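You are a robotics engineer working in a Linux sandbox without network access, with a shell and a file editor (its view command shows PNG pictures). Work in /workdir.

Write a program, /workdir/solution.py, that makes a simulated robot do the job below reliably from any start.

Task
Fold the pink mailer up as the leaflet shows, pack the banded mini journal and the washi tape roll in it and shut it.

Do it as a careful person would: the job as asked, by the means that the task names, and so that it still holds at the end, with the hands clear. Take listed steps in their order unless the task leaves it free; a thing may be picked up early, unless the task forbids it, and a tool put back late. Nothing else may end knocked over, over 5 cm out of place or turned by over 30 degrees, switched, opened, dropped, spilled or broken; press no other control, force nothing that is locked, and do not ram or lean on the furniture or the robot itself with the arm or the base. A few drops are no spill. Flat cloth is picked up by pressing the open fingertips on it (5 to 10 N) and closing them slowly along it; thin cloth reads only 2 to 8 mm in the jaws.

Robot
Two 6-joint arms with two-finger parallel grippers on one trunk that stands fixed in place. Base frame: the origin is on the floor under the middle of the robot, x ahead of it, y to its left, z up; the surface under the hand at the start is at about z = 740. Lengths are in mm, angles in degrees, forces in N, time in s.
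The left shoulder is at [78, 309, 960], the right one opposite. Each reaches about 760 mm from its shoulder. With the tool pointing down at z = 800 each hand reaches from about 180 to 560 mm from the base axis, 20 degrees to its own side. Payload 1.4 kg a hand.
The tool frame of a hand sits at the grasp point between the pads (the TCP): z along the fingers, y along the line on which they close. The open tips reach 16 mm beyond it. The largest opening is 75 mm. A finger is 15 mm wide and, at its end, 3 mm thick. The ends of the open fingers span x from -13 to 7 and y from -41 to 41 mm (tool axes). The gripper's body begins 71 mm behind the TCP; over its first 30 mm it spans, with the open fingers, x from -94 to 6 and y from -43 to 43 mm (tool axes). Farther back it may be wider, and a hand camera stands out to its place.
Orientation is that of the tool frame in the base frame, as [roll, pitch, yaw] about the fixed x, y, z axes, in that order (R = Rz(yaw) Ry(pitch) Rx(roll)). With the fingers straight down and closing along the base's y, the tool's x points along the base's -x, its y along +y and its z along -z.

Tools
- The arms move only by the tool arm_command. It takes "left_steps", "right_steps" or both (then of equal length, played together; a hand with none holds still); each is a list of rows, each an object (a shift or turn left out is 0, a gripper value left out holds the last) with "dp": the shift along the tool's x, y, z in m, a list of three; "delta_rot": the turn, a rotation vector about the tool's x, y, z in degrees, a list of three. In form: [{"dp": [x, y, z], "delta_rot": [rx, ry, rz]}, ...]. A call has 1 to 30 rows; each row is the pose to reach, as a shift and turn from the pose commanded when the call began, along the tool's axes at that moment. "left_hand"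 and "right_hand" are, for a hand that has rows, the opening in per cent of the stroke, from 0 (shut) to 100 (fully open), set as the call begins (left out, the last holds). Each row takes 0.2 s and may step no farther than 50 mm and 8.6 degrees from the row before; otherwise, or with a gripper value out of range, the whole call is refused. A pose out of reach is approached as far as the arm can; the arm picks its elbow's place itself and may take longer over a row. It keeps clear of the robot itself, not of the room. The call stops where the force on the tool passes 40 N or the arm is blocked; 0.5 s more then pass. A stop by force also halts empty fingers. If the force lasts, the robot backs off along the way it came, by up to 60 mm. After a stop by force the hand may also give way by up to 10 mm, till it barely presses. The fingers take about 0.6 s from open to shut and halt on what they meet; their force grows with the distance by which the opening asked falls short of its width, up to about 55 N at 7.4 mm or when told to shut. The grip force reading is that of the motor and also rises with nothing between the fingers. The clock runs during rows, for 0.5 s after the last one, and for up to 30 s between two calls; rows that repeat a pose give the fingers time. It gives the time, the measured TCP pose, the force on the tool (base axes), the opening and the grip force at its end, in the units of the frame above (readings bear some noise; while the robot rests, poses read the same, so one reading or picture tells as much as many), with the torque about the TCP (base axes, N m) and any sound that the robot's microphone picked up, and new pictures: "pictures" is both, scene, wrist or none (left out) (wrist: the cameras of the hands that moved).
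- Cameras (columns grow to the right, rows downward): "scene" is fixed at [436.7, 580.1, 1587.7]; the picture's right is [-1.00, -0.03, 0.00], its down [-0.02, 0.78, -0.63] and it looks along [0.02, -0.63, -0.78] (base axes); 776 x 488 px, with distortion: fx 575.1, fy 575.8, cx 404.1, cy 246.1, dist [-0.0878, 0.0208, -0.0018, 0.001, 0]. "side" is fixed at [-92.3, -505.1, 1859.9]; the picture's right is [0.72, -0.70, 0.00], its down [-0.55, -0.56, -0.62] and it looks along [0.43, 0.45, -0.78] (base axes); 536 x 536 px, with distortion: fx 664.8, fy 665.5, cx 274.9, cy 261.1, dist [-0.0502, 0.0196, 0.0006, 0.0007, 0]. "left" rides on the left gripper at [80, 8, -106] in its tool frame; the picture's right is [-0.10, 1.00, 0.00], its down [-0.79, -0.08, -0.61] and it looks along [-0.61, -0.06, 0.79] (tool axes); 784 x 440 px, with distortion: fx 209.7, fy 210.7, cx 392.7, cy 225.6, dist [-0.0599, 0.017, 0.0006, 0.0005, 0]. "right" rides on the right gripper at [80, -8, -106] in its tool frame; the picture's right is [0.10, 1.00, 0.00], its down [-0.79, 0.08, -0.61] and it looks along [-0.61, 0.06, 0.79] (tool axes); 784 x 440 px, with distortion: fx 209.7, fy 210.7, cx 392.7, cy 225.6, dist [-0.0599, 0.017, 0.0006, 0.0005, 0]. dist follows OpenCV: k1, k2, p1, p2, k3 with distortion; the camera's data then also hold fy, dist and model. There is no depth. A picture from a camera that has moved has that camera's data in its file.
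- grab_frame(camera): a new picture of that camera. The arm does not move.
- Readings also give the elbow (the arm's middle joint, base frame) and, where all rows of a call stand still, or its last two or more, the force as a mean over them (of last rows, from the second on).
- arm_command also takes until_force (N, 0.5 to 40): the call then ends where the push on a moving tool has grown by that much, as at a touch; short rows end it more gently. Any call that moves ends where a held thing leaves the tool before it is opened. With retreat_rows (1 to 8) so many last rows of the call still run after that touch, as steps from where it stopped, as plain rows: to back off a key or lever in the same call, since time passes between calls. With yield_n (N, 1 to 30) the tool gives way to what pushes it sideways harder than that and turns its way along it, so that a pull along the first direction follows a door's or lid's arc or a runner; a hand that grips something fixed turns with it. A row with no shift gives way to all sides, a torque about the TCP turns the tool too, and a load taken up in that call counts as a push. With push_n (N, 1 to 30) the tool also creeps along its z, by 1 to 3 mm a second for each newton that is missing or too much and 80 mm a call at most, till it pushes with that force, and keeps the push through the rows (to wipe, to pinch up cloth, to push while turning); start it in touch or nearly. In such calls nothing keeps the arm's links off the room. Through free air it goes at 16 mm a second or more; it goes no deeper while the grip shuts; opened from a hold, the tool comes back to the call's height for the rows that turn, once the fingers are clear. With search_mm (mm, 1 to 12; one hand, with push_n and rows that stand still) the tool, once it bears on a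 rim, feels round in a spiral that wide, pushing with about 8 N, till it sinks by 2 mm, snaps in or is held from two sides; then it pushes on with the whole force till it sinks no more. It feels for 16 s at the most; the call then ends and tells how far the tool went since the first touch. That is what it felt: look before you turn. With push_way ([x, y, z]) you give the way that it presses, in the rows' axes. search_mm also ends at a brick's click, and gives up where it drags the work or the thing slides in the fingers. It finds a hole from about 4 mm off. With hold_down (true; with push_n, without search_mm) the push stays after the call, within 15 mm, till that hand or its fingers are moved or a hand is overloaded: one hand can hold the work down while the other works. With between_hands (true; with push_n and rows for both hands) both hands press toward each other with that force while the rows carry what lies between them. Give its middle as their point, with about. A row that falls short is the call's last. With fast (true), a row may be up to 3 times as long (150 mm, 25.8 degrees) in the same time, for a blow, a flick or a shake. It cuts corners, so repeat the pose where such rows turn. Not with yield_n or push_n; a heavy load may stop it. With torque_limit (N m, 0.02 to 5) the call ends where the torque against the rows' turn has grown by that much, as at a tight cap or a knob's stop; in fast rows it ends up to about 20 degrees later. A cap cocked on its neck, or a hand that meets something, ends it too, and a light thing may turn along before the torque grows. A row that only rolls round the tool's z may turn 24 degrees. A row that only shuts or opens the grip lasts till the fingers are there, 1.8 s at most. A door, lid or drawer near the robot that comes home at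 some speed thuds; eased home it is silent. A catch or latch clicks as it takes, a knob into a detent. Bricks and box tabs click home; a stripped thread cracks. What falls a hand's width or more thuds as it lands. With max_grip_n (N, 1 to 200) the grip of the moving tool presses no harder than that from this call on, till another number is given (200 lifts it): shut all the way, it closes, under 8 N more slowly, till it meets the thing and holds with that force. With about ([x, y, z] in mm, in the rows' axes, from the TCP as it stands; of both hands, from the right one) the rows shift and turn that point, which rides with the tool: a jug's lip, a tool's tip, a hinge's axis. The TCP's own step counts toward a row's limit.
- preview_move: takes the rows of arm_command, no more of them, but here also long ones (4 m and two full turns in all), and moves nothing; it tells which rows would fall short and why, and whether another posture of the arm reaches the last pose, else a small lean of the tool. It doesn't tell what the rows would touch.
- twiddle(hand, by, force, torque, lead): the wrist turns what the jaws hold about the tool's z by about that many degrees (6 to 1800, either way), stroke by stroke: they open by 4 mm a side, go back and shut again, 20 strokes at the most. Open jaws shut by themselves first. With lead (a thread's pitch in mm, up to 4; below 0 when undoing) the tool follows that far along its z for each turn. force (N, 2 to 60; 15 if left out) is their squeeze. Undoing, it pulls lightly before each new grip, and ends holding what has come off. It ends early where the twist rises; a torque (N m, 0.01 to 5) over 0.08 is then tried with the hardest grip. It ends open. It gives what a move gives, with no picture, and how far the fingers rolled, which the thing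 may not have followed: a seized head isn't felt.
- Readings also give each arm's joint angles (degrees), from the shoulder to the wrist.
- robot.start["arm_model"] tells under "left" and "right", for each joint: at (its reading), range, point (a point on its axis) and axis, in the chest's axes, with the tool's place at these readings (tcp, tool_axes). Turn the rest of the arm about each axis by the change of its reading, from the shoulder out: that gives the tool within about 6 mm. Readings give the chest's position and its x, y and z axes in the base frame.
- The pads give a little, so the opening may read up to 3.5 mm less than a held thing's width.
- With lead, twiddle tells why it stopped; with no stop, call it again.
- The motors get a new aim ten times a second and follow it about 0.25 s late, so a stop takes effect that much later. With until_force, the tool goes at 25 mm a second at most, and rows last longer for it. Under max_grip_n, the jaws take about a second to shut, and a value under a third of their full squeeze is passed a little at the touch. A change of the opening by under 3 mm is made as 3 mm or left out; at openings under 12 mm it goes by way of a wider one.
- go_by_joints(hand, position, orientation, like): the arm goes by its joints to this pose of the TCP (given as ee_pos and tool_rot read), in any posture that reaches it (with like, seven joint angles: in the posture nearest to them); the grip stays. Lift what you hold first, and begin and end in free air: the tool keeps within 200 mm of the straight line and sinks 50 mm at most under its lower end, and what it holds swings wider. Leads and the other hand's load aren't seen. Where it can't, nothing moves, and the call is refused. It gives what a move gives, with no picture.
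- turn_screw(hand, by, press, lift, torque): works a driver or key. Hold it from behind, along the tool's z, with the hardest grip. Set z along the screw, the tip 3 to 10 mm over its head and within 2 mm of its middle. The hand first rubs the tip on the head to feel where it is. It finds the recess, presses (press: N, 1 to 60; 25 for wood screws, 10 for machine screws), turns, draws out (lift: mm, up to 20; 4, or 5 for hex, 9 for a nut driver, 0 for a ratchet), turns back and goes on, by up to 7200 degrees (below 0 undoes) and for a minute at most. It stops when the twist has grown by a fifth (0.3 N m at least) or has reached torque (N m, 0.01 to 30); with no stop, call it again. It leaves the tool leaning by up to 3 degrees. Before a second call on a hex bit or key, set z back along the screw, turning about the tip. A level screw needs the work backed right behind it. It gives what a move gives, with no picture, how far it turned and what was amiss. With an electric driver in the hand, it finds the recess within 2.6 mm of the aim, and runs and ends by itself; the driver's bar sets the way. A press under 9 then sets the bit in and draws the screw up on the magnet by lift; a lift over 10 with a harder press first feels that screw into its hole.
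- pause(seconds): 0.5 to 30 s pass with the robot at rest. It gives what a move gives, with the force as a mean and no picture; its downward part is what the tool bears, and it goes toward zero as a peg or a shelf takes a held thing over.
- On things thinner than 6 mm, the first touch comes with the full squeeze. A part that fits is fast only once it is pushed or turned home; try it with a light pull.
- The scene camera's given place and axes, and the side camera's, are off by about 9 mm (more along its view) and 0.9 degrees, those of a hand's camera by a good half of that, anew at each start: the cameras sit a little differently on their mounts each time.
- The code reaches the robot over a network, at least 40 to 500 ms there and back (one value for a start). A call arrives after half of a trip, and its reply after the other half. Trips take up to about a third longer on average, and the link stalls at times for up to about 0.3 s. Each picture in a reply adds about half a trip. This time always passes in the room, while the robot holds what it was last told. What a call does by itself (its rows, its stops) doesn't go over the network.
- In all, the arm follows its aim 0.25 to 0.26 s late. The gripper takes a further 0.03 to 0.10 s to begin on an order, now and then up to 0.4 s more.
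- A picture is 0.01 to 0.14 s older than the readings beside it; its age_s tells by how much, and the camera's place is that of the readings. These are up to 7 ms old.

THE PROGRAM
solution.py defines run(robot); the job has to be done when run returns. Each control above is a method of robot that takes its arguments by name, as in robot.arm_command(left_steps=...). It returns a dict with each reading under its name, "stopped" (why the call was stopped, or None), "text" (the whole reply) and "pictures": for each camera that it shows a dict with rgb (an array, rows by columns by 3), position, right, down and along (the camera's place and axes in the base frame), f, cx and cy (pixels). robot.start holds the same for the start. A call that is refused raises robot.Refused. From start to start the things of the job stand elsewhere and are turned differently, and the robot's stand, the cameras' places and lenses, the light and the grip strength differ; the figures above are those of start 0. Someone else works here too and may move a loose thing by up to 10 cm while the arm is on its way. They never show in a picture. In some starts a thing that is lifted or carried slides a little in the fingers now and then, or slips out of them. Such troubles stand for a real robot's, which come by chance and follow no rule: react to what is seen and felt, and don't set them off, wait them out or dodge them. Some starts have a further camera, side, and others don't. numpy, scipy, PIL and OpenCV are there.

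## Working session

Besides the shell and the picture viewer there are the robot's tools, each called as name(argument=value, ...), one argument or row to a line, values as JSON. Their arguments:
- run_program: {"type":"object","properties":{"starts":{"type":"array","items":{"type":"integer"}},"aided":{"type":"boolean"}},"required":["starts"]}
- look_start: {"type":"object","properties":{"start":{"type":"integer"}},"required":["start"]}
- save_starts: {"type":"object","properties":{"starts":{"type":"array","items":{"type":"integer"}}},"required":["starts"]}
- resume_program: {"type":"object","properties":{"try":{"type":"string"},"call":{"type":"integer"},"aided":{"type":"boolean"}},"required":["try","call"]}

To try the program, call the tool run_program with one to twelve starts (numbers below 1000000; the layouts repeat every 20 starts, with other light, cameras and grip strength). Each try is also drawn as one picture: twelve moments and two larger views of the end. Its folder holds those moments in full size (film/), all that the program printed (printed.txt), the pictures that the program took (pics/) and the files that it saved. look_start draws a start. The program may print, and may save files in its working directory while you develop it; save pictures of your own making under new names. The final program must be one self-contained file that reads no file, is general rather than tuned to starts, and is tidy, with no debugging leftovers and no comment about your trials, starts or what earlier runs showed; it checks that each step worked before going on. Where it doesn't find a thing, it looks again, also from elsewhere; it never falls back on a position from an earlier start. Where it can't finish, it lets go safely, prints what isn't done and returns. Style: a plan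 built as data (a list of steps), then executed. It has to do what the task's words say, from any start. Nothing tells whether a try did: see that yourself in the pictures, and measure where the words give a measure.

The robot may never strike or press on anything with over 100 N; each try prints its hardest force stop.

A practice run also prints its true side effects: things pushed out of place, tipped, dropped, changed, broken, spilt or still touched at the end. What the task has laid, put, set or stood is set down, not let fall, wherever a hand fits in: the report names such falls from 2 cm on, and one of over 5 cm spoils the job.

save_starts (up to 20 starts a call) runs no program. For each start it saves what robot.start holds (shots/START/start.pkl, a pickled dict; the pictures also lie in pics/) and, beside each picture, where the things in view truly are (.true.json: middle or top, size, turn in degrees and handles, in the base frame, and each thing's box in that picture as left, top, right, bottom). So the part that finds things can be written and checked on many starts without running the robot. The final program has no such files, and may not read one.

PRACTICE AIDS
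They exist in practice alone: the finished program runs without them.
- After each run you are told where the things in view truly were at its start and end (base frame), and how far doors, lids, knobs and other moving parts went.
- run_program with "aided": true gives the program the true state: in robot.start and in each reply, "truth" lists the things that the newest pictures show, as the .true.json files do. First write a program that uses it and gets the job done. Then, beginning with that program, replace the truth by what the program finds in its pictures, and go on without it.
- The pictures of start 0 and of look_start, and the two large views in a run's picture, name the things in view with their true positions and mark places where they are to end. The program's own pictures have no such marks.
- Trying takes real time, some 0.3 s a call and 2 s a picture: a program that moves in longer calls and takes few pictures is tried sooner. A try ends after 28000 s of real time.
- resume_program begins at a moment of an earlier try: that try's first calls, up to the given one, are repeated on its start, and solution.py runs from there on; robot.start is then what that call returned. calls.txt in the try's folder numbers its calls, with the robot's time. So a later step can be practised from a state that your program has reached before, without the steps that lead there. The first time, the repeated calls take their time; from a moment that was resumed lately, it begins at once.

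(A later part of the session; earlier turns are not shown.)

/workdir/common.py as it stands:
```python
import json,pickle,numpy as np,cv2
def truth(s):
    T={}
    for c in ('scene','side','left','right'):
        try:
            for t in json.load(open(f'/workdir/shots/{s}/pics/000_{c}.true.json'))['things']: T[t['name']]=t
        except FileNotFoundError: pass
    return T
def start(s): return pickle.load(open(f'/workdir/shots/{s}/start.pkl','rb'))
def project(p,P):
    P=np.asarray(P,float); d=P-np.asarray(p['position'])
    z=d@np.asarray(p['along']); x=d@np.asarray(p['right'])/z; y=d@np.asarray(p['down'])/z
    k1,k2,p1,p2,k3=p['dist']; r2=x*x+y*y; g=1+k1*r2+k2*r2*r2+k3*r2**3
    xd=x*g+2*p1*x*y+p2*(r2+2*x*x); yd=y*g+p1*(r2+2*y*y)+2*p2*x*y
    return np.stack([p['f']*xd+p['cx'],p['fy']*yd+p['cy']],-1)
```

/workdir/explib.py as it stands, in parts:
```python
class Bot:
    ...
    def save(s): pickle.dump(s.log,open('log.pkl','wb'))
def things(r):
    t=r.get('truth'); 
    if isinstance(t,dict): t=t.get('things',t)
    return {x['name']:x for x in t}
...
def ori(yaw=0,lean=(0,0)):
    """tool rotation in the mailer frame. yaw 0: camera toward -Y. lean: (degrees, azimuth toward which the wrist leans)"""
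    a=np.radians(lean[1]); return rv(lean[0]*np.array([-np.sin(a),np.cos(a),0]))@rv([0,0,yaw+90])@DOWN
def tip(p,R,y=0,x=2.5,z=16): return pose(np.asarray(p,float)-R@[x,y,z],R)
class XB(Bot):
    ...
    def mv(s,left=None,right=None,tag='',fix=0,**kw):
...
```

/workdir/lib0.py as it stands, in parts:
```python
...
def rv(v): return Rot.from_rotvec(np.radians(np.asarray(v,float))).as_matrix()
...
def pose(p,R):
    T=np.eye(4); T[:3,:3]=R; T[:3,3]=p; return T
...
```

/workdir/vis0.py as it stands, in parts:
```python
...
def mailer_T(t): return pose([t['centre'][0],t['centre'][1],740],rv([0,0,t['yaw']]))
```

run_program(
  starts=[0],
  aided=true,
)

```text
start 0: the program ran to its end; ended at 37 s after 15 calls; force stops 0; side effects: mailer is still touched; picture: runs/009_start0/film.png
truly, at the start (base frame, mm): pink mailer middle [390.0, 70.0, 741.0], turned -108.0 degrees; banded mini journal middle [508.0, -229.0, 752.0], turned -5.0 degrees; pink mailer inside top [394.0, 69.0, 743.0], turned -108.0 degrees; washi tape roll middle [495.0, -323.0, 752.0], turned 171.0 degrees; order board middle [503.0, -269.0, 742.0], turned -9.0 degrees; pink mailer right inner wall middle [333.0, -102.0, 741.0], turned to -0.0 degrees (shut 90.0, open 0.0); pink mailer right wall top middle [343.0, -72.0, 741.0], turned to -0.0 degrees (shut 90.0, open 0.0); pink mailer right back ear middle [431.0, -57.0, 741.0], turned to 0.0 degrees (shut 90.0, open 0.0); pink mailer right outer wall middle [353.0, -42.0, 741.0], turned to -0.0 degrees (shut 90.0, open 0.0); pink mailer right lid wing middle [511.0, -73.0, 741.0], turned to 0.0 degrees (shut 90.0, open 0.0); pink mailer right front ear middle [281.0, -7.0, 741.0], turned to -0.0 degrees (shut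 90.0, open 0.0); pink mailer left front ear middle [349.0, 197.0, 741.0], turned to -0.0 degrees (shut 90.0, open 0.0); pink mailer back wall middle [467.0, 45.0, 741.0], turned to -0.0 degrees (shut 90.0, open 0.0); pink mailer left inner wall middle [447.0, 242.0, 741.0], turned to -0.0 degrees (shut 90.0, open 0.0); pink mailer lid middle [542.0, 20.0, 741.0], turned to -0.0 degrees (shut 90.0, open 0.0); pink mailer left wall top middle [437.0, 212.0, 741.0], turned to -0.0 degrees (shut 90.0, open 0.0)
truly, at the end (base frame, mm): pink mailer middle [391.0, 70.0, 741.0], turned -109.0 degrees; banded mini journal middle [508.0, -229.0, 752.0], turned -5.0 degrees; pink mailer inside top [395.0, 68.0, 743.0], turned -109.0 degrees; washi tape roll middle [495.0, -323.0, 752.0], turned 171.0 degrees; pink mailer back wall middle [468.0, 44.0, 742.0], turned to 0.1 degrees (shut 90.0, open 0.0); pink mailer front wall middle [315.0, 95.0, 742.0], turned to 0.3 degrees (shut 90.0, open 0.0); pink mailer right back ear middle [432.0, -57.0, 742.0], turned to 0.0 degrees (shut 90.0, open 0.0); pink mailer left front ear middle [351.0, 197.0, 742.0], turned to -0.0 degrees (shut 90.0, open 0.0); pink mailer right outer wall middle [354.0, -42.0, 742.0], turned to 0.3 degrees (shut 90.0, open 0.0); pink mailer left outer wall middle [429.0, 181.0, 742.0], turned to 0.0 degrees (shut 90.0, open 0.0); pink mailer right wall top middle [343.0, -72.0, 742.0], turned to -0.0 degrees (shut 90.0, open 0.0); pink mailer lid middle [542.0, 19.0, 742.0], turned to -0.0 degrees (shut 90.0, open 0.0); pink mailer right front ear middle [282.0, -7.0, 742.0], turned to 0.0 degrees (shut 90.0, open 0.0); pink mailer left back ear middle [500.0, 146.0, 742.0], turned to 0.0 degrees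 (shut 90.0, open 0.0); pink mailer left wall top middle [439.0, 212.0, 742.0], turned to -0.0 degrees (shut 90.0, open 0.0); pink mailer right lid wing middle [511.0, -74.0, 742.0], turned to 0.0 degrees (shut 90.0, open 0.0)
truly, parts that move: pink mailer right inner wall turns from 90 (shut) to 0 (open) degrees: -0 at the start, -0 to -0 on the way, -0 at the end; pink mailer right wall top turns from 90 (shut) to 0 (open) degrees: -0 at the start, -0 to -0 on the way, -0 at the end; pink mailer right back ear turns from 90 (shut) to 0 (open) degrees: 0 at the start, 0 to 0 on the way, 0 at the end; pink mailer right outer wall turns from 90 (shut) to 0 (open) degrees: -0 at the start, -0 to 0.3 on the way, 0.3 at the end; pink mailer right lid wing turns from 90 (shut) to 0 (open) degrees: 0 at the start, 0 to 0 on the way, 0 at the end; pink mailer right front ear turns from 90 (shut) to 0 (open) degrees: -0 at the start, -0 to -0 on the way, 0 at the end; pink mailer left front ear turns from 90 (shut) to 0 (open) degrees: -0 at the start, -0 to -0 on the way, -0 at the end; pink mailer back wall turns from 90 (shut) to 0 (open) degrees: -0 at the start, -0 to 0.1 on the way, 0.1 at the end
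5 hold r err [ 1.9  0.1 -4. ] F [ 1.8 -2.2 12. ] w 0.0  
8  l err [-1.2 -0.4 -0.5] F [0.3 0.1 0.1] w 75.1  
9 down l err [-2.3 -3.   0.2] F [-0.3 -4.4  4.6] w 75.1  
10 Y-110 z0 [0, 3, -2] l err [-3.8 -5.7  0.7] F [-1.3 -4.7  4.6] w 75.1  
      box [ 0. -0.] yaw -0 z 741 tilt 0
11 Y-110 z0 [0, 6, -1] l err [-3.2  1.9  1.1] F [-1.7 -1.5  1.4] w 75.1  
      box [-0.3  1. ] yaw -0 z 741 tilt 0
12 Y-110 z0 [0, 6, 2] l err [-3.8  2.3  1.2] F [-1.3 -6.5 -0.5] w 75.1  
      box [-0.3  1. ] yaw -0 z 741 tilt 0
13 Y-110 z5 [0, 5, 2] l err [-3.7  2.4 -2.4] F [-0.8 -2.9 -2.1] w 75.1  
      box [-0.3  1. ] yaw -1 z 741 tilt 0
14 Y-108 z12 [0, 4, 2] l err [-2.9  0.4 -3.2] F [-0.2 -2.  -2.2] w 75.1  
      fw=6 box [-0.3  1. ] yaw -1 z 742 tilt 0
15 Y-104 z22 [0, 2, 2] l err [ 1.4 19.6  2.8] F [ 0.2  1.  -0.6] w 75.1  
      box [-0.3  1. ] yaw -1 z 741 tilt 0
```

```bash
cd /workdir; cat > e4.py <<'E'
def run(robot):
    b=XB(robot)
    Rh=ori(80,(30,-5))
    b.mv(right=tip([20,30,60],Rh),right_hand=0,fix=1,quiet=True)
    b.mv(right=tip([20,30,10],Rh),quiet=True)
    b.mv(right=[tip([20,30,0],Rh),(tip([20,30,3],Rh),[0,0,-16])],tag='hold',step=2.5)
    Rl=rv([8,0,0])@ori(-90,(25,180)); y=-39; b.ty['left']=y
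    t=lambda p: tip(p,Rl,y,x=6)
    b.mv(left=t([-25,-125,60]),quiet=True)
    b.mv(left=t([-25,-115,12]),fix=1,quiet=True)
    b.mv(left=(t([-25,-115,0]),[0,0,-2]),tag='down',step=2.5)
    b.mv(left=[(t([-25,-109,0]),[0,4,-2]),(t([-25,-109,0]),[0,8,-1])],tag='push',step=3)
    for a in (4,10,16,24,32,45):
        c,s=np.cos(np.radians(a)),np.sin(np.radians(a))
        b.mv(left=(t([-25,-50-59*c,59*s]),np.array([0,c,-s])*8+np.array([0,s,c])*2),tag='a%d'%a,pictures='wrist',step=3)
    b.mv(left=t([-25,-130,40]),pictures='wrist',step=10)
    b.save()
E
cat lib0.py vis0.py explib.py e4.py > solution.py
```

```text
(no output)
```

run_program(
  starts=[0],
  aided=true,
)

```text
start 0: the program ran to its end; ended at 43 s after 18 calls; force stops 0; side effects: mailer is still touched; picture: runs/010_start0/film.png
truly, at the start (base frame, mm): pink mailer middle [390.0, 70.0, 741.0], turned -108.0 degrees; banded mini journal middle [508.0, -229.0, 752.0], turned -5.0 degrees; pink mailer inside top [394.0, 69.0, 743.0], turned -108.0 degrees; washi tape roll middle [495.0, -323.0, 752.0], turned 171.0 degrees; order board middle [503.0, -269.0, 742.0], turned -9.0 degrees; pink mailer right inner wall middle [333.0, -102.0, 741.0], turned to -0.0 degrees (shut 90.0, open 0.0); pink mailer right wall top middle [343.0, -72.0, 741.0], turned to -0.0 degrees (shut 90.0, open 0.0); pink mailer right back ear middle [431.0, -57.0, 741.0], turned to 0.0 degrees (shut 90.0, open 0.0); pink mailer right outer wall middle [353.0, -42.0, 741.0], turned to -0.0 degrees (shut 90.0, open 0.0); pink mailer right lid wing middle [511.0, -73.0, 741.0], turned to 0.0 degrees (shut 90.0, open 0.0); pink mailer right front ear middle [281.0, -7.0, 741.0], turned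 to -0.0 degrees (shut 90.0, open 0.0); pink mailer left front ear middle [349.0, 197.0, 741.0], turned to -0.0 degrees (shut 90.0, open 0.0); pink mailer back wall middle [467.0, 45.0, 741.0], turned to -0.0 degrees (shut 90.0, open 0.0); pink mailer left inner wall middle [447.0, 242.0, 741.0], turned to -0.0 degrees (shut 90.0, open 0.0); pink mailer lid middle [542.0, 20.0, 741.0], turned to -0.0 degrees (shut 90.0, open 0.0); pink mailer left wall top middle [437.0, 212.0, 741.0], turned to -0.0 degrees (shut 90.0, open 0.0)
truly, at the end (base frame, mm): pink mailer middle [393.0, 70.0, 741.0], turned -109.0 degrees; banded mini journal middle [508.0, -229.0, 752.0], turned -5.0 degrees; pink mailer inside top [396.0, 68.0, 743.0], turned -109.0 degrees; washi tape roll middle [495.0, -323.0, 752.0], turned 171.0 degrees; pink mailer front wall middle [317.0, 96.0, 742.0], turned to 0.7 degrees (shut 90.0, open 0.0); pink mailer back wall middle [469.0, 43.0, 742.0], turned to 0.1 degrees (shut 90.0, open 0.0); pink mailer left front ear middle [354.0, 197.0, 742.0], turned to 0.0 degrees (shut 90.0, open 0.0); pink mailer right back ear middle [431.0, -58.0, 742.0], turned to 0.0 degrees (shut 90.0, open 0.0); pink mailer right outer wall middle [354.0, -41.0, 741.0], turned to 0.0 degrees (shut 90.0, open 0.0); pink mailer lid middle [543.0, 17.0, 742.0], turned to -0.1 degrees (shut 90.0, open 0.0); pink mailer right wall top middle [343.0, -72.0, 742.0], turned to -0.0 degrees (shut 90.0, open 0.0); pink mailer right front ear middle [282.0, -5.0, 742.0], turned to 0.0 degrees (shut 90.0, open 0.0); pink mailer left back ear middle [503.0, 145.0, 742.0], turned to 0.0 degrees (shut 90.0, open 0.0); pink mailer left outer wall middle [432.0, 180.0, 742.0],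 turned to 0.0 degrees (shut 90.0, open 0.0); pink mailer right lid wing middle [511.0, -76.0, 742.0], turned to 0.0 degrees (shut 90.0, open 0.0); pink mailer right inner wall middle [332.0, -101.0, 742.0], turned to -0.0 degrees (shut 90.0, open 0.0)
truly, parts that move: pink mailer right inner wall turns from 90 (shut) to 0 (open) degrees: -0 at the start, -0 to -0 on the way, -0 at the end; pink mailer right wall top turns from 90 (shut) to 0 (open) degrees: -0 at the start, -0 to -0 on the way, -0 at the end; pink mailer right back ear turns from 90 (shut) to 0 (open) degrees: 0 at the start, 0 to 0 on the way, 0 at the end; pink mailer right outer wall turns from 90 (shut) to 0 (open) degrees: -0 at the start, -0 to -0 on the way, 0 at the end; pink mailer right lid wing turns from 90 (shut) to 0 (open) degrees: 0 at the start, 0 to 0 on the way, 0 at the end; pink mailer right front ear turns from 90 (shut) to 0 (open) degrees: -0 at the start, -0 to -0 on the way, 0 at the end; pink mailer left front ear turns from 90 (shut) to 0 (open) degrees: -0 at the start, -0 to -0 on the way, 0 at the end; pink mailer back wall turns from 90 (shut) to 0 (open) degrees: -0 at the start, -0 to 0.1 on the way, 0.1 at the end
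5 hold r err [ 1.4  0.3 -4. ] F [ 1.5 -1.2 14.5] w 0.0  
9 down l err [-2.5 -3.9  0.4] F [-0.3  0.7  5.7] w 75.1  
  !! push left hand out of reach, approached as far as the arm can: row 27 (row 27: the arm would meet the other arm; short by 5.0 mm and 1.0 degrees)
11 push l err [-3.7  2.1  1.1] F [-0.9 -7.5  4.4] w 75.1  
  !! a4 left hand out of reach, approached as far as the arm can: row 2 (row 2: the arm would meet the other arm; short by 6.0 mm and 1.0 degrees)
12 a4 l err [-3.7  1.9 -3. ] F [-0.3 -7.5  4.2] w 75.1  
      box [-0.3  1. ] yaw -0 z 741 tilt 0
  !! a10 left hand out of reach, approached as far as the arm can: row 2 (row 2: the arm would meet the other arm; short by 5.0 mm and 0.0 degrees)
13 a10 l err [-3.7  1.2 -9.1] F [-0.6 -7.3  5.7] w 75.1  
      box [-0.3  1. ] yaw -0 z 741 tilt 0
14 a16 l err [ -4.4  -0.9 -15.1] F [  0.4 -10.4   0.5] w 75.1  
      box [-0.3  1. ] yaw -1 z 741 tilt 0
15 a24 l err [ -5.7  -2.3 -19.9] F [ 0.6 -4.1 -1.2] w 75.1  
      fw=2 box [-0.6  1.9] yaw -1 z 741 tilt 0
16 a32 l err [ -6.1  -6.1 -27.2] F [-1.2 -4.9 -0.9] w 75.1  
      fw=2 box [-0.6  1.9] yaw -1 z 741 tilt 0
  !! a45 left hand out of reach, approached as far as the arm can: row 2 (row 2: the arm would meet the other arm; short by 3.0 mm and 2.0 degrees)
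17 a45 l err [ -5.9 -13.6 -37.4] F [-0.7 -5.7 -1.2] w 75.1  
      fw=2 box [-0.6  1.9] yaw -1 z 741 tilt 0
18  l err [ -0.5 -15.9 -31.8] F [-1.   1.1  0.2] w 75.1  
      box [-0.9  2.9] yaw -1 z 741 tilt 0
```

```bash
cd /workdir
cat > e5.py <<'E'
def run(robot):
    b=XB(robot)
    R0=ori(-90,(20,180))
    def t(a,w,dz=0,YA=-46):   # finger A (+y) on the base
        R=rv([-a,0,0])@R0; return tip([-25,YA,3+dz],R,w/2,x=6)
    b.ty['left']=36
    b.mv(left=t(-3,72,60),left_hand=96,quiet=True)
    b.mv(left=t(-3,72,10),fix=1)
    b.mv(left=[t(-3,72,-2),(t(-3,72),[0,0,-12])],tag='down',step=2.5,pictures='wrist')
    b.mv(left=(t(-3,63),[0,0,-12]),tag='close',left_hand=0,max_grip_n=6,hold=10,pictures='wrist')
    for a in (4,10,20,30,40):
        b.mv(left=(t(a,61),[0,0,-12]),tag='a%d'%a,pictures='wrist',step=4,astep=2)
    b.mv(left=(t(40,61),[0,0,-3]),tag='open',left_hand=100,hold=4,pictures='wrist')
    b.mv(left=t(40,61,30),pictures='both',step=10)
    b.save()
E
cat lib0.py vis0.py explib.py e5.py > solution.py
```

```text
(no output)
```

run_program(
  starts=[0],
  aided=true,
)

```text
start 0: the program ran to its end; ended at 30 s after 12 calls; force stops 0; side effects: none; picture: runs/011_start0/film.png
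truly, at the start (base frame, mm): pink mailer middle [390.0, 70.0, 741.0], turned -108.0 degrees; banded mini journal middle [508.0, -229.0, 752.0], turned -5.0 degrees; pink mailer inside top [394.0, 69.0, 743.0], turned -108.0 degrees; washi tape roll middle [495.0, -323.0, 752.0], turned 171.0 degrees; order board middle [503.0, -269.0, 742.0], turned -9.0 degrees; pink mailer right inner wall middle [333.0, -102.0, 741.0], turned to -0.0 degrees (shut 90.0, open 0.0); pink mailer right wall top middle [343.0, -72.0, 741.0], turned to -0.0 degrees (shut 90.0, open 0.0); pink mailer right back ear middle [431.0, -57.0, 741.0], turned to 0.0 degrees (shut 90.0, open 0.0); pink mailer right outer wall middle [353.0, -42.0, 741.0], turned to -0.0 degrees (shut 90.0, open 0.0); pink mailer right lid wing middle [511.0, -73.0, 741.0], turned to 0.0 degrees (shut 90.0, open 0.0); pink mailer right front ear middle [281.0, -7.0, 741.0], turned to -0.0 degrees (shut 90.0, open 0.0); pink mailer left front ear middle [349.0, 197.0, 741.0], turned to -0.0 degrees (shut 90.0, open 0.0); pink mailer back wall middle [467.0, 45.0, 741.0], turned to -0.0 degrees (shut 90.0, open 0.0); pink mailer left inner wall middle [447.0, 242.0, 741.0], turned to -0.0 degrees (shut 90.0, open 0.0); pink mailer lid middle [542.0, 20.0, 741.0], turned to -0.0 degrees (shut 90.0, open 0.0); pink mailer left wall top middle [437.0, 212.0, 741.0], turned to -0.0 degrees (shut 90.0, open 0.0)
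truly, at the end (base frame, mm): pink mailer middle [402.0, 62.0, 742.0], turned -108.0 degrees; banded mini journal middle [508.0, -229.0, 752.0], turned -5.0 degrees; pink mailer inside top [405.0, 61.0, 743.0], turned -108.0 degrees; washi tape roll middle [495.0, -323.0, 752.0], turned 171.0 degrees; pink mailer front wall middle [325.0, 87.0, 742.0], turned to 0.6 degrees (shut 90.0, open 0.0); pink mailer left front ear middle [360.0, 189.0, 742.0], turned to 0.4 degrees (shut 90.0, open 0.0); pink mailer left outer wall middle [438.0, 174.0, 742.0], turned to 0.2 degrees (shut 90.0, open 0.0); pink mailer right front ear middle [293.0, -15.0, 742.0], turned to 0.7 degrees (shut 90.0, open 0.0); pink mailer left wall top middle [448.0, 205.0, 742.0], turned to -0.0 degrees (shut 90.0, open 0.0); pink mailer back wall middle [478.0, 37.0, 742.0], turned to -0.0 degrees (shut 90.0, open 0.0); pink mailer right outer wall middle [365.0, -50.0, 742.0], turned to 0.3 degrees (shut 90.0, open 0.0); pink mailer left back ear middle [510.0, 140.0, 742.0], turned to 0.3 degrees (shut 90.0, open 0.0); pink mailer left inner wall middle [458.0, 234.0, 742.0], turned to -0.0 degrees (shut 90.0, open 0.0); pink mailer right wall top middle [355.0, -80.0, 742.0], turned to -0.0 degrees (shut 90.0, open 0.0); pink mailer right back ear middle [444.0, -65.0, 742.0], turned to 0.3 degrees (shut 90.0, open 0.0); pink mailer right inner wall middle [345.0, -110.0, 742.0], turned to -0.0 degrees (shut 90.0, open 0.0)
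truly, parts that move: pink mailer right inner wall turns from 90 (shut) to 0 (open) degrees: -0 at the start, -0 to -0 on the way, -0 at the end; pink mailer right wall top turns from 90 (shut) to 0 (open) degrees: -0 at the start, -0 to -0 on the way, -0 at the end; pink mailer right back ear turns from 90 (shut) to 0 (open) degrees: 0 at the start, 0 to 0.3 on the way, 0.3 at the end; pink mailer right outer wall turns from 90 (shut) to 0 (open) degrees: -0 at the start, -0 to 0.3 on the way, 0.3 at the end; pink mailer right lid wing turns from 90 (shut) to 0 (open) degrees: 0 at the start, 0 to 0 on the way, 0 at the end; pink mailer right front ear turns from 90 (shut) to 0 (open) degrees: -0 at the start, -0 to 0.7 on the way, 0.7 at the end; pink mailer left front ear turns from 90 (shut) to 0 (open) degrees: -0 at the start, -0 to 0.4 on the way, 0.4 at the end; pink mailer back wall turns from 90 (shut) to 0 (open) degrees: -0 at the start, -0 to -0 on the way, -0 at the end
3  l err [-0.8 -0.2 -0.1] F [-0.8  0.4  1.4] w 71.9  
4 down l err [-1.2 -4.2 -2.2] F [-0.2  0.7 11.3] w 71.6  
      box [ 0. -0.] yaw -0 z 741 tilt 0
5 close l err [-0.9 -7.9 -2.4] F [ 0.2 -0.3 10.4] w 61.2  
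      box [-0.3 -2.2] yaw -0 z 741 tilt 0
6 a4 l err [-3.1 -8.3 -2.7] F [-0.1 -2.4 12.7] w 60.9  
      fw=7 box [-0.3 -2.2] yaw -0 z 741 tilt 0
7 a10 l err [-3.6 -8.6 -2.4] F [-0.1 -0.7 10.4] w 60.9  
      fw=13 box [-0.3 -2.2] yaw -0 z 741 tilt 0
8 a20 l err [-3.8 -0.8 -6.1] F [1.7 3.1 9.1] w 36.8  
      box [-0.4 -5.4] yaw -0 z 741 tilt 0
9 a30 l err [ -2.8   3.9 -16.1] F [1.7 2.8 3.4] w 0.0  
      box [ -0.4 -11.7] yaw 1 z 741 tilt 0
10 a40 l err [ -4.1  -0.9 -21.6] F [-1.5 -7.   6.3] w 0.0  
      box [ -0.4 -11.7] yaw 1 z 741 tilt 0
11 open l err [ 0.4 -2.5  3.7] F [ 0.3 -2.8  4.5] w 74.5  
      box [ 2.9 10.4] yaw -0 z 741 tilt 0
UNREACH left [-24.8 -58.4  65.7] [ 27.9  61.4  63.1  88.   63.8 -81.5] 17.31857823912541 4.134000507752341
12  l err [  2.6  11.2 -10.8] F [ 1.4  7.2 -1.8] w 75.1  
      box [ 3.9 13.9] yaw -0 z 742 tilt 0
```

```bash
cd /workdir; cat > e5.py <<'E'
def run(robot):
    b=XB(robot)
    R0=ori(-90,(20,180))
    def t(a,w,dz=0,YA=-42):   # finger A (+y) on the base
        R=rv([-a,0,0])@R0; return tip([-25,YA,3+dz],R,w/2,x=6)
    b.ty['left']=36; N=24
    b.mv(left=t(-3,74,60),left_hand=100,quiet=True)
    b.mv(left=t(-3,74,10),fix=1,quiet=True)
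    b.mv(left=[t(-3,74,-2),(t(-3,74),[0,0,-N])],tag='down',step=2.5)
    b.mv(left=(t(-3,64),[0,0,-N]),tag='close',left_hand=0,max_grip_n=12,hold=10,pictures='wrist')
    print(b.last['left_finger_force'])
    for a in (8,16,22,28,34,40):
        b.mv(left=(t(a,63),[0,0,-N]),tag='a%d'%a,pictures='wrist',step=4,astep=2)
    b.mv(left=(t(36,61),[0,0,-3]),tag='open',left_hand=100,hold=4,pictures='wrist')
    b.mv(left=t(20,61,30),pictures='both',step=10)
    b.save()
E
cat lib0.py vis0.py explib.py e5.py > solution.py
```

```text
(no output)
```

run_program(
  starts=[0],
  aided=true,
)

```text
start 0: the program ran to its end; ended at 40 s after 14 calls; force stops 0; side effects: none; picture: runs/012_start0/film.png
truly, at the start (base frame, mm): pink mailer middle [390.0, 70.0, 741.0], turned -108.0 degrees; banded mini journal middle [508.0, -229.0, 752.0], turned -5.0 degrees; pink mailer inside top [394.0, 69.0, 743.0], turned -108.0 degrees; washi tape roll middle [495.0, -323.0, 752.0], turned 171.0 degrees; order board middle [503.0, -269.0, 742.0], turned -9.0 degrees; pink mailer right inner wall middle [333.0, -102.0, 741.0], turned to -0.0 degrees (shut 90.0, open 0.0); pink mailer right wall top middle [343.0, -72.0, 741.0], turned to -0.0 degrees (shut 90.0, open 0.0); pink mailer right back ear middle [431.0, -57.0, 741.0], turned to 0.0 degrees (shut 90.0, open 0.0); pink mailer right outer wall middle [353.0, -42.0, 741.0], turned to -0.0 degrees (shut 90.0, open 0.0); pink mailer right lid wing middle [511.0, -73.0, 741.0], turned to 0.0 degrees (shut 90.0, open 0.0); pink mailer right front ear middle [281.0, -7.0, 741.0], turned to -0.0 degrees (shut 90.0, open 0.0); pink mailer left front ear middle [349.0, 197.0, 741.0], turned to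 -0.0 degrees (shut 90.0, open 0.0); pink mailer back wall middle [467.0, 45.0, 741.0], turned to -0.0 degrees (shut 90.0, open 0.0); pink mailer left inner wall middle [447.0, 242.0, 741.0], turned to -0.0 degrees (shut 90.0, open 0.0); pink mailer lid middle [542.0, 20.0, 741.0], turned to -0.0 degrees (shut 90.0, open 0.0); pink mailer left wall top middle [437.0, 212.0, 741.0], turned to -0.0 degrees (shut 90.0, open 0.0)
truly, at the end (base frame, mm): pink mailer middle [401.0, 67.0, 742.0], turned -107.0 degrees; banded mini journal middle [508.0, -229.0, 752.0], turned -5.0 degrees; pink mailer inside top [405.0, 66.0, 743.0], turned -107.0 degrees; washi tape roll middle [495.0, -323.0, 752.0], turned 171.0 degrees; pink mailer front wall middle [326.0, 90.0, 750.0], turned to 18.2 degrees (shut 90.0, open 0.0); pink mailer left front ear middle [357.0, 192.0, 750.0], turned to 0.2 degrees (shut 90.0, open 0.0); pink mailer left outer wall middle [435.0, 180.0, 742.0], turned to 0.7 degrees (shut 90.0, open 0.0); pink mailer right front ear middle [296.0, -13.0, 750.0], turned to -0.0 degrees (shut 90.0, open 0.0); pink mailer left wall top middle [444.0, 211.0, 742.0], turned to -0.1 degrees (shut 90.0, open 0.0); pink mailer back wall middle [478.0, 44.0, 742.0], turned to -0.0 degrees (shut 90.0, open 0.0); pink mailer right outer wall middle [367.0, -45.0, 742.0], turned to 0.7 degrees (shut 90.0, open 0.0); pink mailer left inner wall middle [453.0, 241.0, 743.0], turned to -0.0 degrees (shut 90.0, open 0.0); pink mailer left back ear middle [508.0, 148.0, 742.0], turned to 0.4 degrees (shut 90.0, open 0.0); pink mailer right wall top middle [358.0, -76.0, 742.0], turned to -0.1 degrees (shut 90.0, open 0.0); pink mailer right back ear middle [446.0, -58.0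, 742.0], turned to 0.5 degrees (shut 90.0, open 0.0); pink mailer right inner wall middle [349.0, -107.0, 742.0], turned to -0.1 degrees (shut 90.0, open 0.0)
truly, parts that move: pink mailer right inner wall turns from 90 (shut) to 0 (open) degrees: -0 at the start, -0.1 to -0 on the way, -0.1 at the end; pink mailer right wall top turns from 90 (shut) to 0 (open) degrees: -0 at the start, -0.1 to -0 on the way, -0.1 at the end; pink mailer right back ear turns from 90 (shut) to 0 (open) degrees: 0 at the start, 0 to 0.5 on the way, 0.5 at the end; pink mailer right outer wall turns from 90 (shut) to 0 (open) degrees: -0 at the start, -0 to 0.8 on the way, 0.7 at the end; pink mailer right lid wing turns from 90 (shut) to 0 (open) degrees: 0 at the start, 0 to 0 on the way, 0 at the end; pink mailer right front ear turns from 90 (shut) to 0 (open) degrees: -0 at the start, -0 to -0 on the way, -0 at the end; pink mailer left front ear turns from 90 (shut) to 0 (open) degrees: -0 at the start, -0 to 0.2 on the way, 0.2 at the end; pink mailer back wall turns from 90 (shut) to 0 (open) degrees: -0 at the start, -0 to 0.1 on the way, -0 at the end
5 down l err [-1.8 -8.1 -4.7] F [ 2.1  5.9 20.4] w 74.5  
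6 close l err [ -2.7 -12.3  -5.5] F [ 1.   0.  21.7] w 66.4  
      box [-0.3 -2.2] yaw -0 z 741 tilt 0
13.2
7 a8 l err [ -3.8 -10.   -4.2] F [-0.4 -2.7 21.5] w 66.1  
      fw=12 box [-0.3 -2.2] yaw -0 z 741 tilt 0
8 a16 l err [-4.6 -7.6 -4.5] F [ 2.1  0.8 20.8] w 65.2  
      fw=22 box [-0.3 -2.2] yaw -0 z 741 tilt 0
9 a22 l err [-5.2 -9.6 -5.6] F [ 0.9 -1.3 23.1] w 61.2  
      fw=28 box [-0.3 -2.2] yaw -0 z 741 tilt 0
10 a28 l err [ -5.9 -10.3  -6.2] F [-0.3 -3.6 21.3] w 59.2  
      fw=34 box [-0.3 -2.2] yaw -0 z 741 tilt 0
11 a34 l err [ -6.4 -14.1  -8.1] F [ 1.4 -3.3 21. ] w 53.4  
      fw=38 box [-0.6 -1.3] yaw -0 z 741 tilt 0
UNREACH left [-24.8 -55.1  36.3] [ 27.9  65.5  62.2  88.   63.9 -81.6] 3.9941959576131216 0.9535168631035194
12 a40 l err [ -6.5 -12.6  -9.2] F [ -2.8 -21.2  28.6] w 53.4  
      fw=43 box [-1.3  0.6] yaw 1 z 741 tilt 0
13 open l err [ -4.1 -11.6   3.3] F [0.6 0.1 3. ] w 74.8  
      fw=18 box [-1.2 10.1] yaw 1 z 742 tilt 0
14  l err [ 1.1 -3.1 -3.1] F [-0.2  4.7 -1.6] w 75.1  
      fw=18 box [-0.5 11.4] yaw 1 z 742 tilt 0
```

```bash
cd /workdir
cat > lay.py <<'E'
from common import *
exec(open('lib0.py').read())
S=0.36; xs=np.arange(800,0,-1/S); ys=np.arange(600,-480,-1/S); Y,X=np.meshgrid(ys,xs); out=[]
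for s in range(20):
    T=truth(s); d=start(s); p=d['pictures']['side' if s not in (10,13) else 'scene']
    uv=project(p,np.stack([X,Y,X*0+741],-1)).astype(np.float32); im=cv2.remap(p['rgb'],uv[...,0],uv[...,1],cv2.INTER_LINEAR)[...,::-1].copy()
    px=lambda x,y:(int((600-y)*S),int((800-x)*S))
    for y in (300,-300): cv2.circle(im,px(60,y),4,(0,0,255),-1); cv2.circle(im,px(60,y),int(534*S),(0,0,255),1)
    cv2.putText(im,str(s),(5,20),0,0.6,(255,0,0),2); out.append(im)
    m=T['pink mailer']; M=np.linalg.inv(pose(m['centre'],rv([0,0,m['yaw']])))
    j=np.array(T['banded mini journal']['centre']); t=np.array(T['washi tape roll']['centre']); u=(j-t)/np.linalg.norm(j-t); v=np.array([-u[1],u[0],0]); c=j-40*u
    C=np.array([(M@np.r_[c+a*90*u+b*50*v,1])[:2] for a in (-1,1) for b in (-1,1)]); print(s,m['centre'][:2],m['yaw'],'board minX',C[C[:,0].argmin()].round(),'centre',(M@np.r_[c,1])[:2].round())
cv2.imwrite('v/m.png',np.vstack([np.hstack(out[i:i+4]) for i in range(0,20,4)]))
E
python3 lay.py
```

```text
0 [390.0, 70.0] -108.0 board minX [190. 245.] centre [287. 212.]
1 [373.0, 236.0] -127.0 board minX [201. 346.] centre [260. 262.]
2 [291.0, 130.0] -55.0 board minX [ 119. -182.] centre [ 220. -200.]
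3 [379.0, -17.0] -102.0 board minX [222. 140.] centre [298.  70.]
4 [291.0, 92.0] -105.0 board minX [213. 170.] centre [314. 152.]
5 [305.0, 217.0] -126.0 board minX [181. 267.] centre [277. 231.]
6 [235.0, 214.0] -99.0 board minX [206. 119.] centre [309. 126.]
7 [325.0, 184.0] -60.0 board minX [278.  -9.] centre [380. -25.]
8 [328.0, 178.0] -75.0 board minX [225. -50.] centre [328. -39.]
9 [312.0, 171.0] -74.0 board minX [218.  59.] centre [310.  12.]
10 [364.0, 108.0] -19.0 board minX [ 153. -176.] centre [ 250. -141.]
11 [382.0, 48.0] -107.0 board minX [173. 121.] centre [263.  70.]
12 [401.0, 212.0] -120.0 board minX [215. 102.] centre [311. 140.]
13 [341.0, 152.0] -84.0 board minX [ 281. -118.] centre [347. -39.]
14 [407.0, 151.0] -72.0 board minX [210. 110.] centre [288.  43.]
15 [297.0, 228.0] -97.0 board minX [252.  57.] centre [353.  77.]
16 [428.0, 204.0] -94.0 board minX [214. -42.] centre [314. -20.]
17 [381.0, 169.0] -66.0 board minX [ 198. -137.] centre [ 301. -129.]
18 [335.0, 160.0] -117.0 board minX [ 96. 257.] centre [197. 236.]
19 [260.0, 226.0] -88.0 board minX [232. -89.] centre [301. -12.]
```

View /workdir/v/m.png

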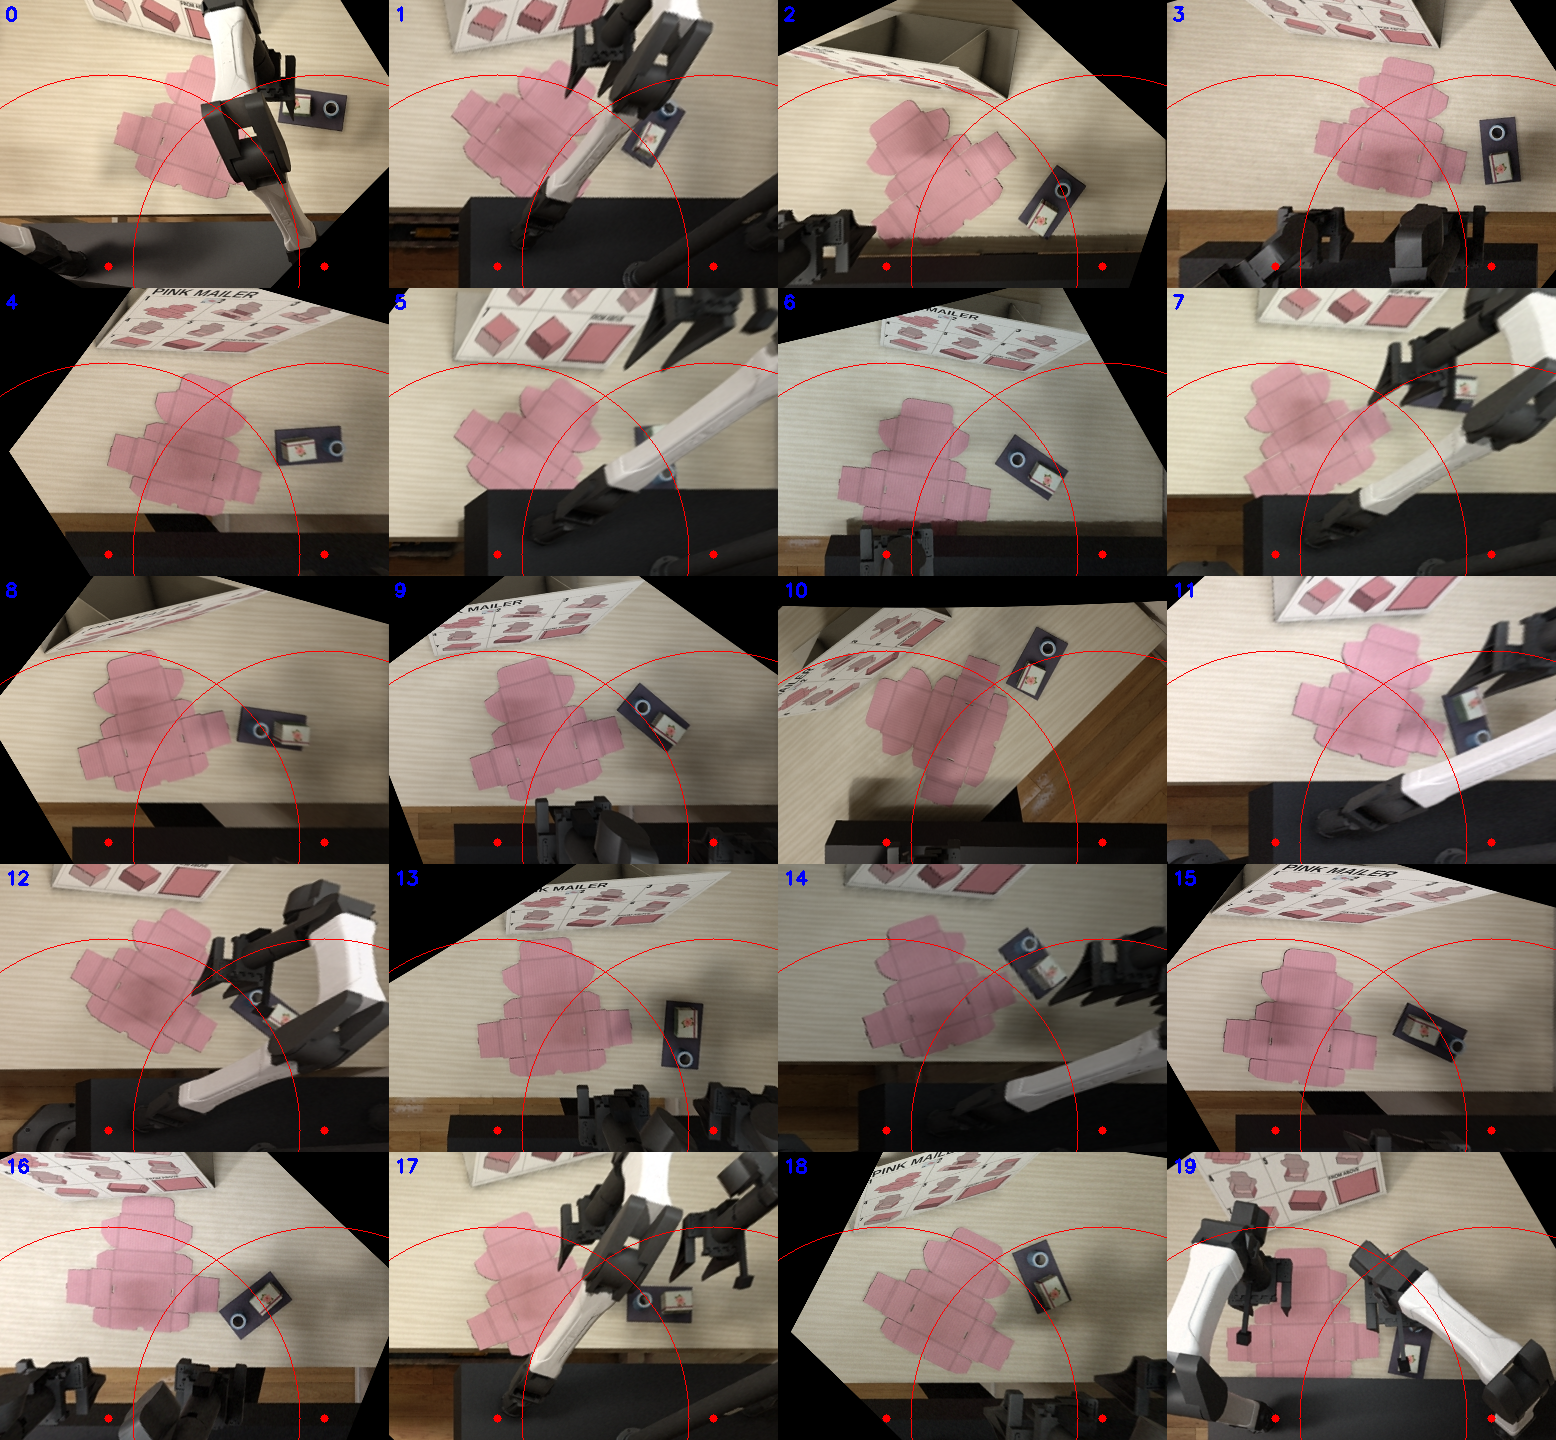

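```bash
cd /workdir
cat > e5.py <<'E'
def run(robot):
    b=XB(robot)
    R0=ori(-90,(25,180))
    def t(a,w,dz=0,YA=-40):   # finger A (+y) on the base
        R=rv([-a,0,0])@R0; return tip([-25,YA,3+dz],R,w/2,x=6)
    b.ty['left']=36; N=24
    b.mv(left=t(-3,74,60),left_hand=100,quiet=True)
    for cyc in range(3):
        b.mv(left=t(-3,74,10),fix=1,quiet=True,left_hand=100)
        b.mv(left=[t(-3,74,-2),(t(-3,74),[0,0,-N])],tag='down',step=3)
        b.mv(left=(t(-3,64),[0,0,-N]),tag='close',left_hand=0,max_grip_n=12,hold=8,pictures='wrist')
        for a in (20,36):
            w=b.last['left_width']
            b.mv(left=(t(a,w),[0,0,-N]),tag='a%d'%a,pictures='wrist',step=5,astep=3); print('    tq',b.M[:3,:3].T@b.last['left_torque']*100)
        if b.last['left_width']<10: break
        b.mv(left=(t(20,w),[0,0,-N]),step=8,astep=4,quiet=True)
        b.mv(left=[(t(10,74),[0,0,-8]),t(0,74,10)],tag='open',left_hand=100,step=8,astep=4,pictures='both')
        b.M=mailer_T(things(b.last)['pink mailer'])
    b.save()
E
cat lib0.py vis0.py explib.py e5.py > solution.py
```

```text
(no output)
```

run_program(
  starts=[0],
  aided=true,
)

```text
start 0: the program ran to its end; ended at 87 s after 28 calls; force stops 0; side effects: none; picture: runs/013_start0/film.png
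truly, at the start (base frame, mm): pink mailer middle [390.0, 70.0, 741.0], turned -108.0 degrees; banded mini journal middle [508.0, -229.0, 752.0], turned -5.0 degrees; pink mailer inside top [394.0, 69.0, 743.0], turned -108.0 degrees; washi tape roll middle [495.0, -323.0, 752.0], turned 171.0 degrees; order board middle [503.0, -269.0, 742.0], turned -9.0 degrees; pink mailer right inner wall middle [333.0, -102.0, 741.0], turned to -0.0 degrees (shut 90.0, open 0.0); pink mailer right wall top middle [343.0, -72.0, 741.0], turned to -0.0 degrees (shut 90.0, open 0.0); pink mailer right back ear middle [431.0, -57.0, 741.0], turned to 0.0 degrees (shut 90.0, open 0.0); pink mailer right outer wall middle [353.0, -42.0, 741.0], turned to -0.0 degrees (shut 90.0, open 0.0); pink mailer right lid wing middle [511.0, -73.0, 741.0], turned to 0.0 degrees (shut 90.0, open 0.0); pink mailer right front ear middle [281.0, -7.0, 741.0], turned to -0.0 degrees (shut 90.0, open 0.0); pink mailer left front ear middle [349.0, 197.0, 741.0], turned to -0.0 degrees (shut 90.0, open 0.0); pink mailer back wall middle [467.0, 45.0, 741.0], turned to -0.0 degrees (shut 90.0, open 0.0); pink mailer left inner wall middle [447.0, 242.0, 741.0], turned to -0.0 degrees (shut 90.0, open 0.0); pink mailer lid middle [542.0, 20.0, 741.0], turned to -0.0 degrees (shut 90.0, open 0.0); pink mailer left wall top middle [437.0, 212.0, 741.0], turned to -0.0 degrees (shut 90.0, open 0.0)
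truly, at the end (base frame, mm): pink mailer middle [389.0, 71.0, 742.0], turned -109.0 degrees; banded mini journal middle [508.0, -229.0, 752.0], turned -5.0 degrees; pink mailer inside top [393.0, 70.0, 743.0], turned -109.0 degrees; washi tape roll middle [495.0, -323.0, 752.0], turned 171.0 degrees; pink mailer front wall middle [317.0, 96.0, 756.0], turned to 30.8 degrees (shut 90.0, open 0.0); pink mailer left front ear middle [352.0, 197.0, 756.0], turned to 0.0 degrees (shut 90.0, open 0.0); pink mailer left outer wall middle [427.0, 183.0, 742.0], turned to 0.7 degrees (shut 90.0, open 0.0); pink mailer right front ear middle [284.0, -6.0, 756.0], turned to 0.0 degrees (shut 90.0, open 0.0); pink mailer left wall top middle [437.0, 213.0, 742.0], turned to -0.1 degrees (shut 90.0, open 0.0); pink mailer back wall middle [466.0, 46.0, 742.0], turned to 0.0 degrees (shut 90.0, open 0.0); pink mailer right outer wall middle [352.0, -40.0, 742.0], turned to 0.2 degrees (shut 90.0, open 0.0); pink mailer left inner wall middle [447.0, 243.0, 743.0], turned to -0.0 degrees (shut 90.0, open 0.0); pink mailer left back ear middle [499.0, 148.0, 742.0], turned to 0.3 degrees (shut 90.0, open 0.0); pink mailer right wall top middle [342.0, -71.0, 742.0], turned to -0.1 degrees (shut 90.0, open 0.0); pink mailer right back ear middle [430.0, -56.0, 742.0], turned to 0.0 degrees (shut 90.0, open 0.0); pink mailer right inner wall middle [332.0, -100.0, 742.0], turned to -0.0 degrees (shut 90.0, open 0.0)
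truly, parts that move: pink mailer right inner wall turns from 90 (shut) to 0 (open) degrees: -0 at the start, -0 to -0 on the way, -0 at the end; pink mailer right wall top turns from 90 (shut) to 0 (open) degrees: -0 at the start, -0.1 to -0 on the way, -0.1 at the end; pink mailer right back ear turns from 90 (shut) to 0 (open) degrees: 0 at the start, 0 to 0 on the way, 0 at the end; pink mailer right outer wall turns from 90 (shut) to 0 (open) degrees: -0 at the start, -0 to 0.3 on the way, 0.2 at the end; pink mailer right lid wing turns from 90 (shut) to 0 (open) degrees: 0 at the start, 0 to 0 on the way, 0 at the end; pink mailer right front ear turns from 90 (shut) to 0 (open) degrees: -0 at the start, -0 to -0 on the way, 0 at the end; pink mailer left front ear turns from 90 (shut) to 0 (open) degrees: -0 at the start, -0 to -0 on the way, 0 at the end; pink mailer back wall turns from 90 (shut) to 0 (open) degrees: -0 at the start, -0 to -0 on the way, 0 at the end
5 down l err [-3.4 -8.5 -5.5] F [ 1.2  3.8 20.6] w 74.5  
6 close l err [ -4.1 -13.2  -6.4] F [ 0.5 -0.9 21.9] w 68.7  
      box [-0.3 -2.2] yaw -0 z 741 tilt 0
7 a20 l err [-6.2 -5.6 -5.5] F [-0.5 -1.6 21.1] w 66.4  
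      fw=26 box [-0.3 -2.2] yaw -0 z 741 tilt 0
    tq [72.4 -2.8  3. ]
8 a36 l err [ -5.5  -0.  -14.6] F [-0.2 -3.2 19.2] w 34.5  
      fw=12 box [-0.3 -2.2] yaw -0 z 741 tilt 0
    tq [ 4.7 -4.8  2. ]
10 open l err [-1.8 -3.3 -2.1] F [ 0.5 -2.1  0.1] w 74.8  
      fw=12 box [-0.7 -4.4] yaw -0 z 742 tilt 0
14 down l err [-1.9 -6.2 -5.1] F [ 1.2  5.3 19.2] w 74.2  
15 close l err [ -3.3 -11.4  -6.3] F [ 0.4 -0.8 20.4] w 69.0  
      fw=13 box [-0.6 -1.3] yaw -0 z 741 tilt 0
16 a20 l err [-4.6 -3.9 -5.4] F [ 1.4 -1.  20.2] w 62.9  
      fw=40 box [-0.6 -1.3] yaw -0 z 741 tilt 0
    tq [44.6  5.   4. ]
17 a36 l err [ -5.6 -12.   -8.4] F [ 0.8 -3.8 20.2] w 52.8  
      fw=53 box [-0.3  1. ] yaw -0 z 741 tilt 0
    tq [ 28.1 -11.9  -8. ]
19 open l err [ 0.8 -1.2 -0.8] F [-0.3  4.2 -1.9] w 74.8  
      fw=23 box [-0.6  1.9] yaw -0 z 742 tilt 0
23 down l err [-1.7 -5.9 -5. ] F [ 2.2  4.7 18. ] w 74.2  
24 close l err [-3.3 -9.1 -5.7] F [ 1.7  1.1 17.1] w 65.0  
      fw=23 box [ 0.6 -1.9] yaw -0 z 741 tilt 0
25 a20 l err [-4.4 -5.6 -6.2] F [ 0.7 -2.1 19.8] w 56.3  
      fw=50 box [ 0.6 -1.9] yaw -0 z 741 tilt 0
    tq [52.1 -5.1 -7. ]
26 a36 l err [ -6.1 -13.3  -7.9] F [-0.7 -4.3 19.4] w 49.6  
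      fw=65 box [-0.3  1. ] yaw -1 z 741 tilt 0
    tq [ 20.4 -14.4  -5. ]
28 open l err [-0.2  0.5 -1.4] F [-0.8  2.4 -2. ] w 75.1  
      fw=30 box [0.6 1.3] yaw -1 z 742 tilt 0
```

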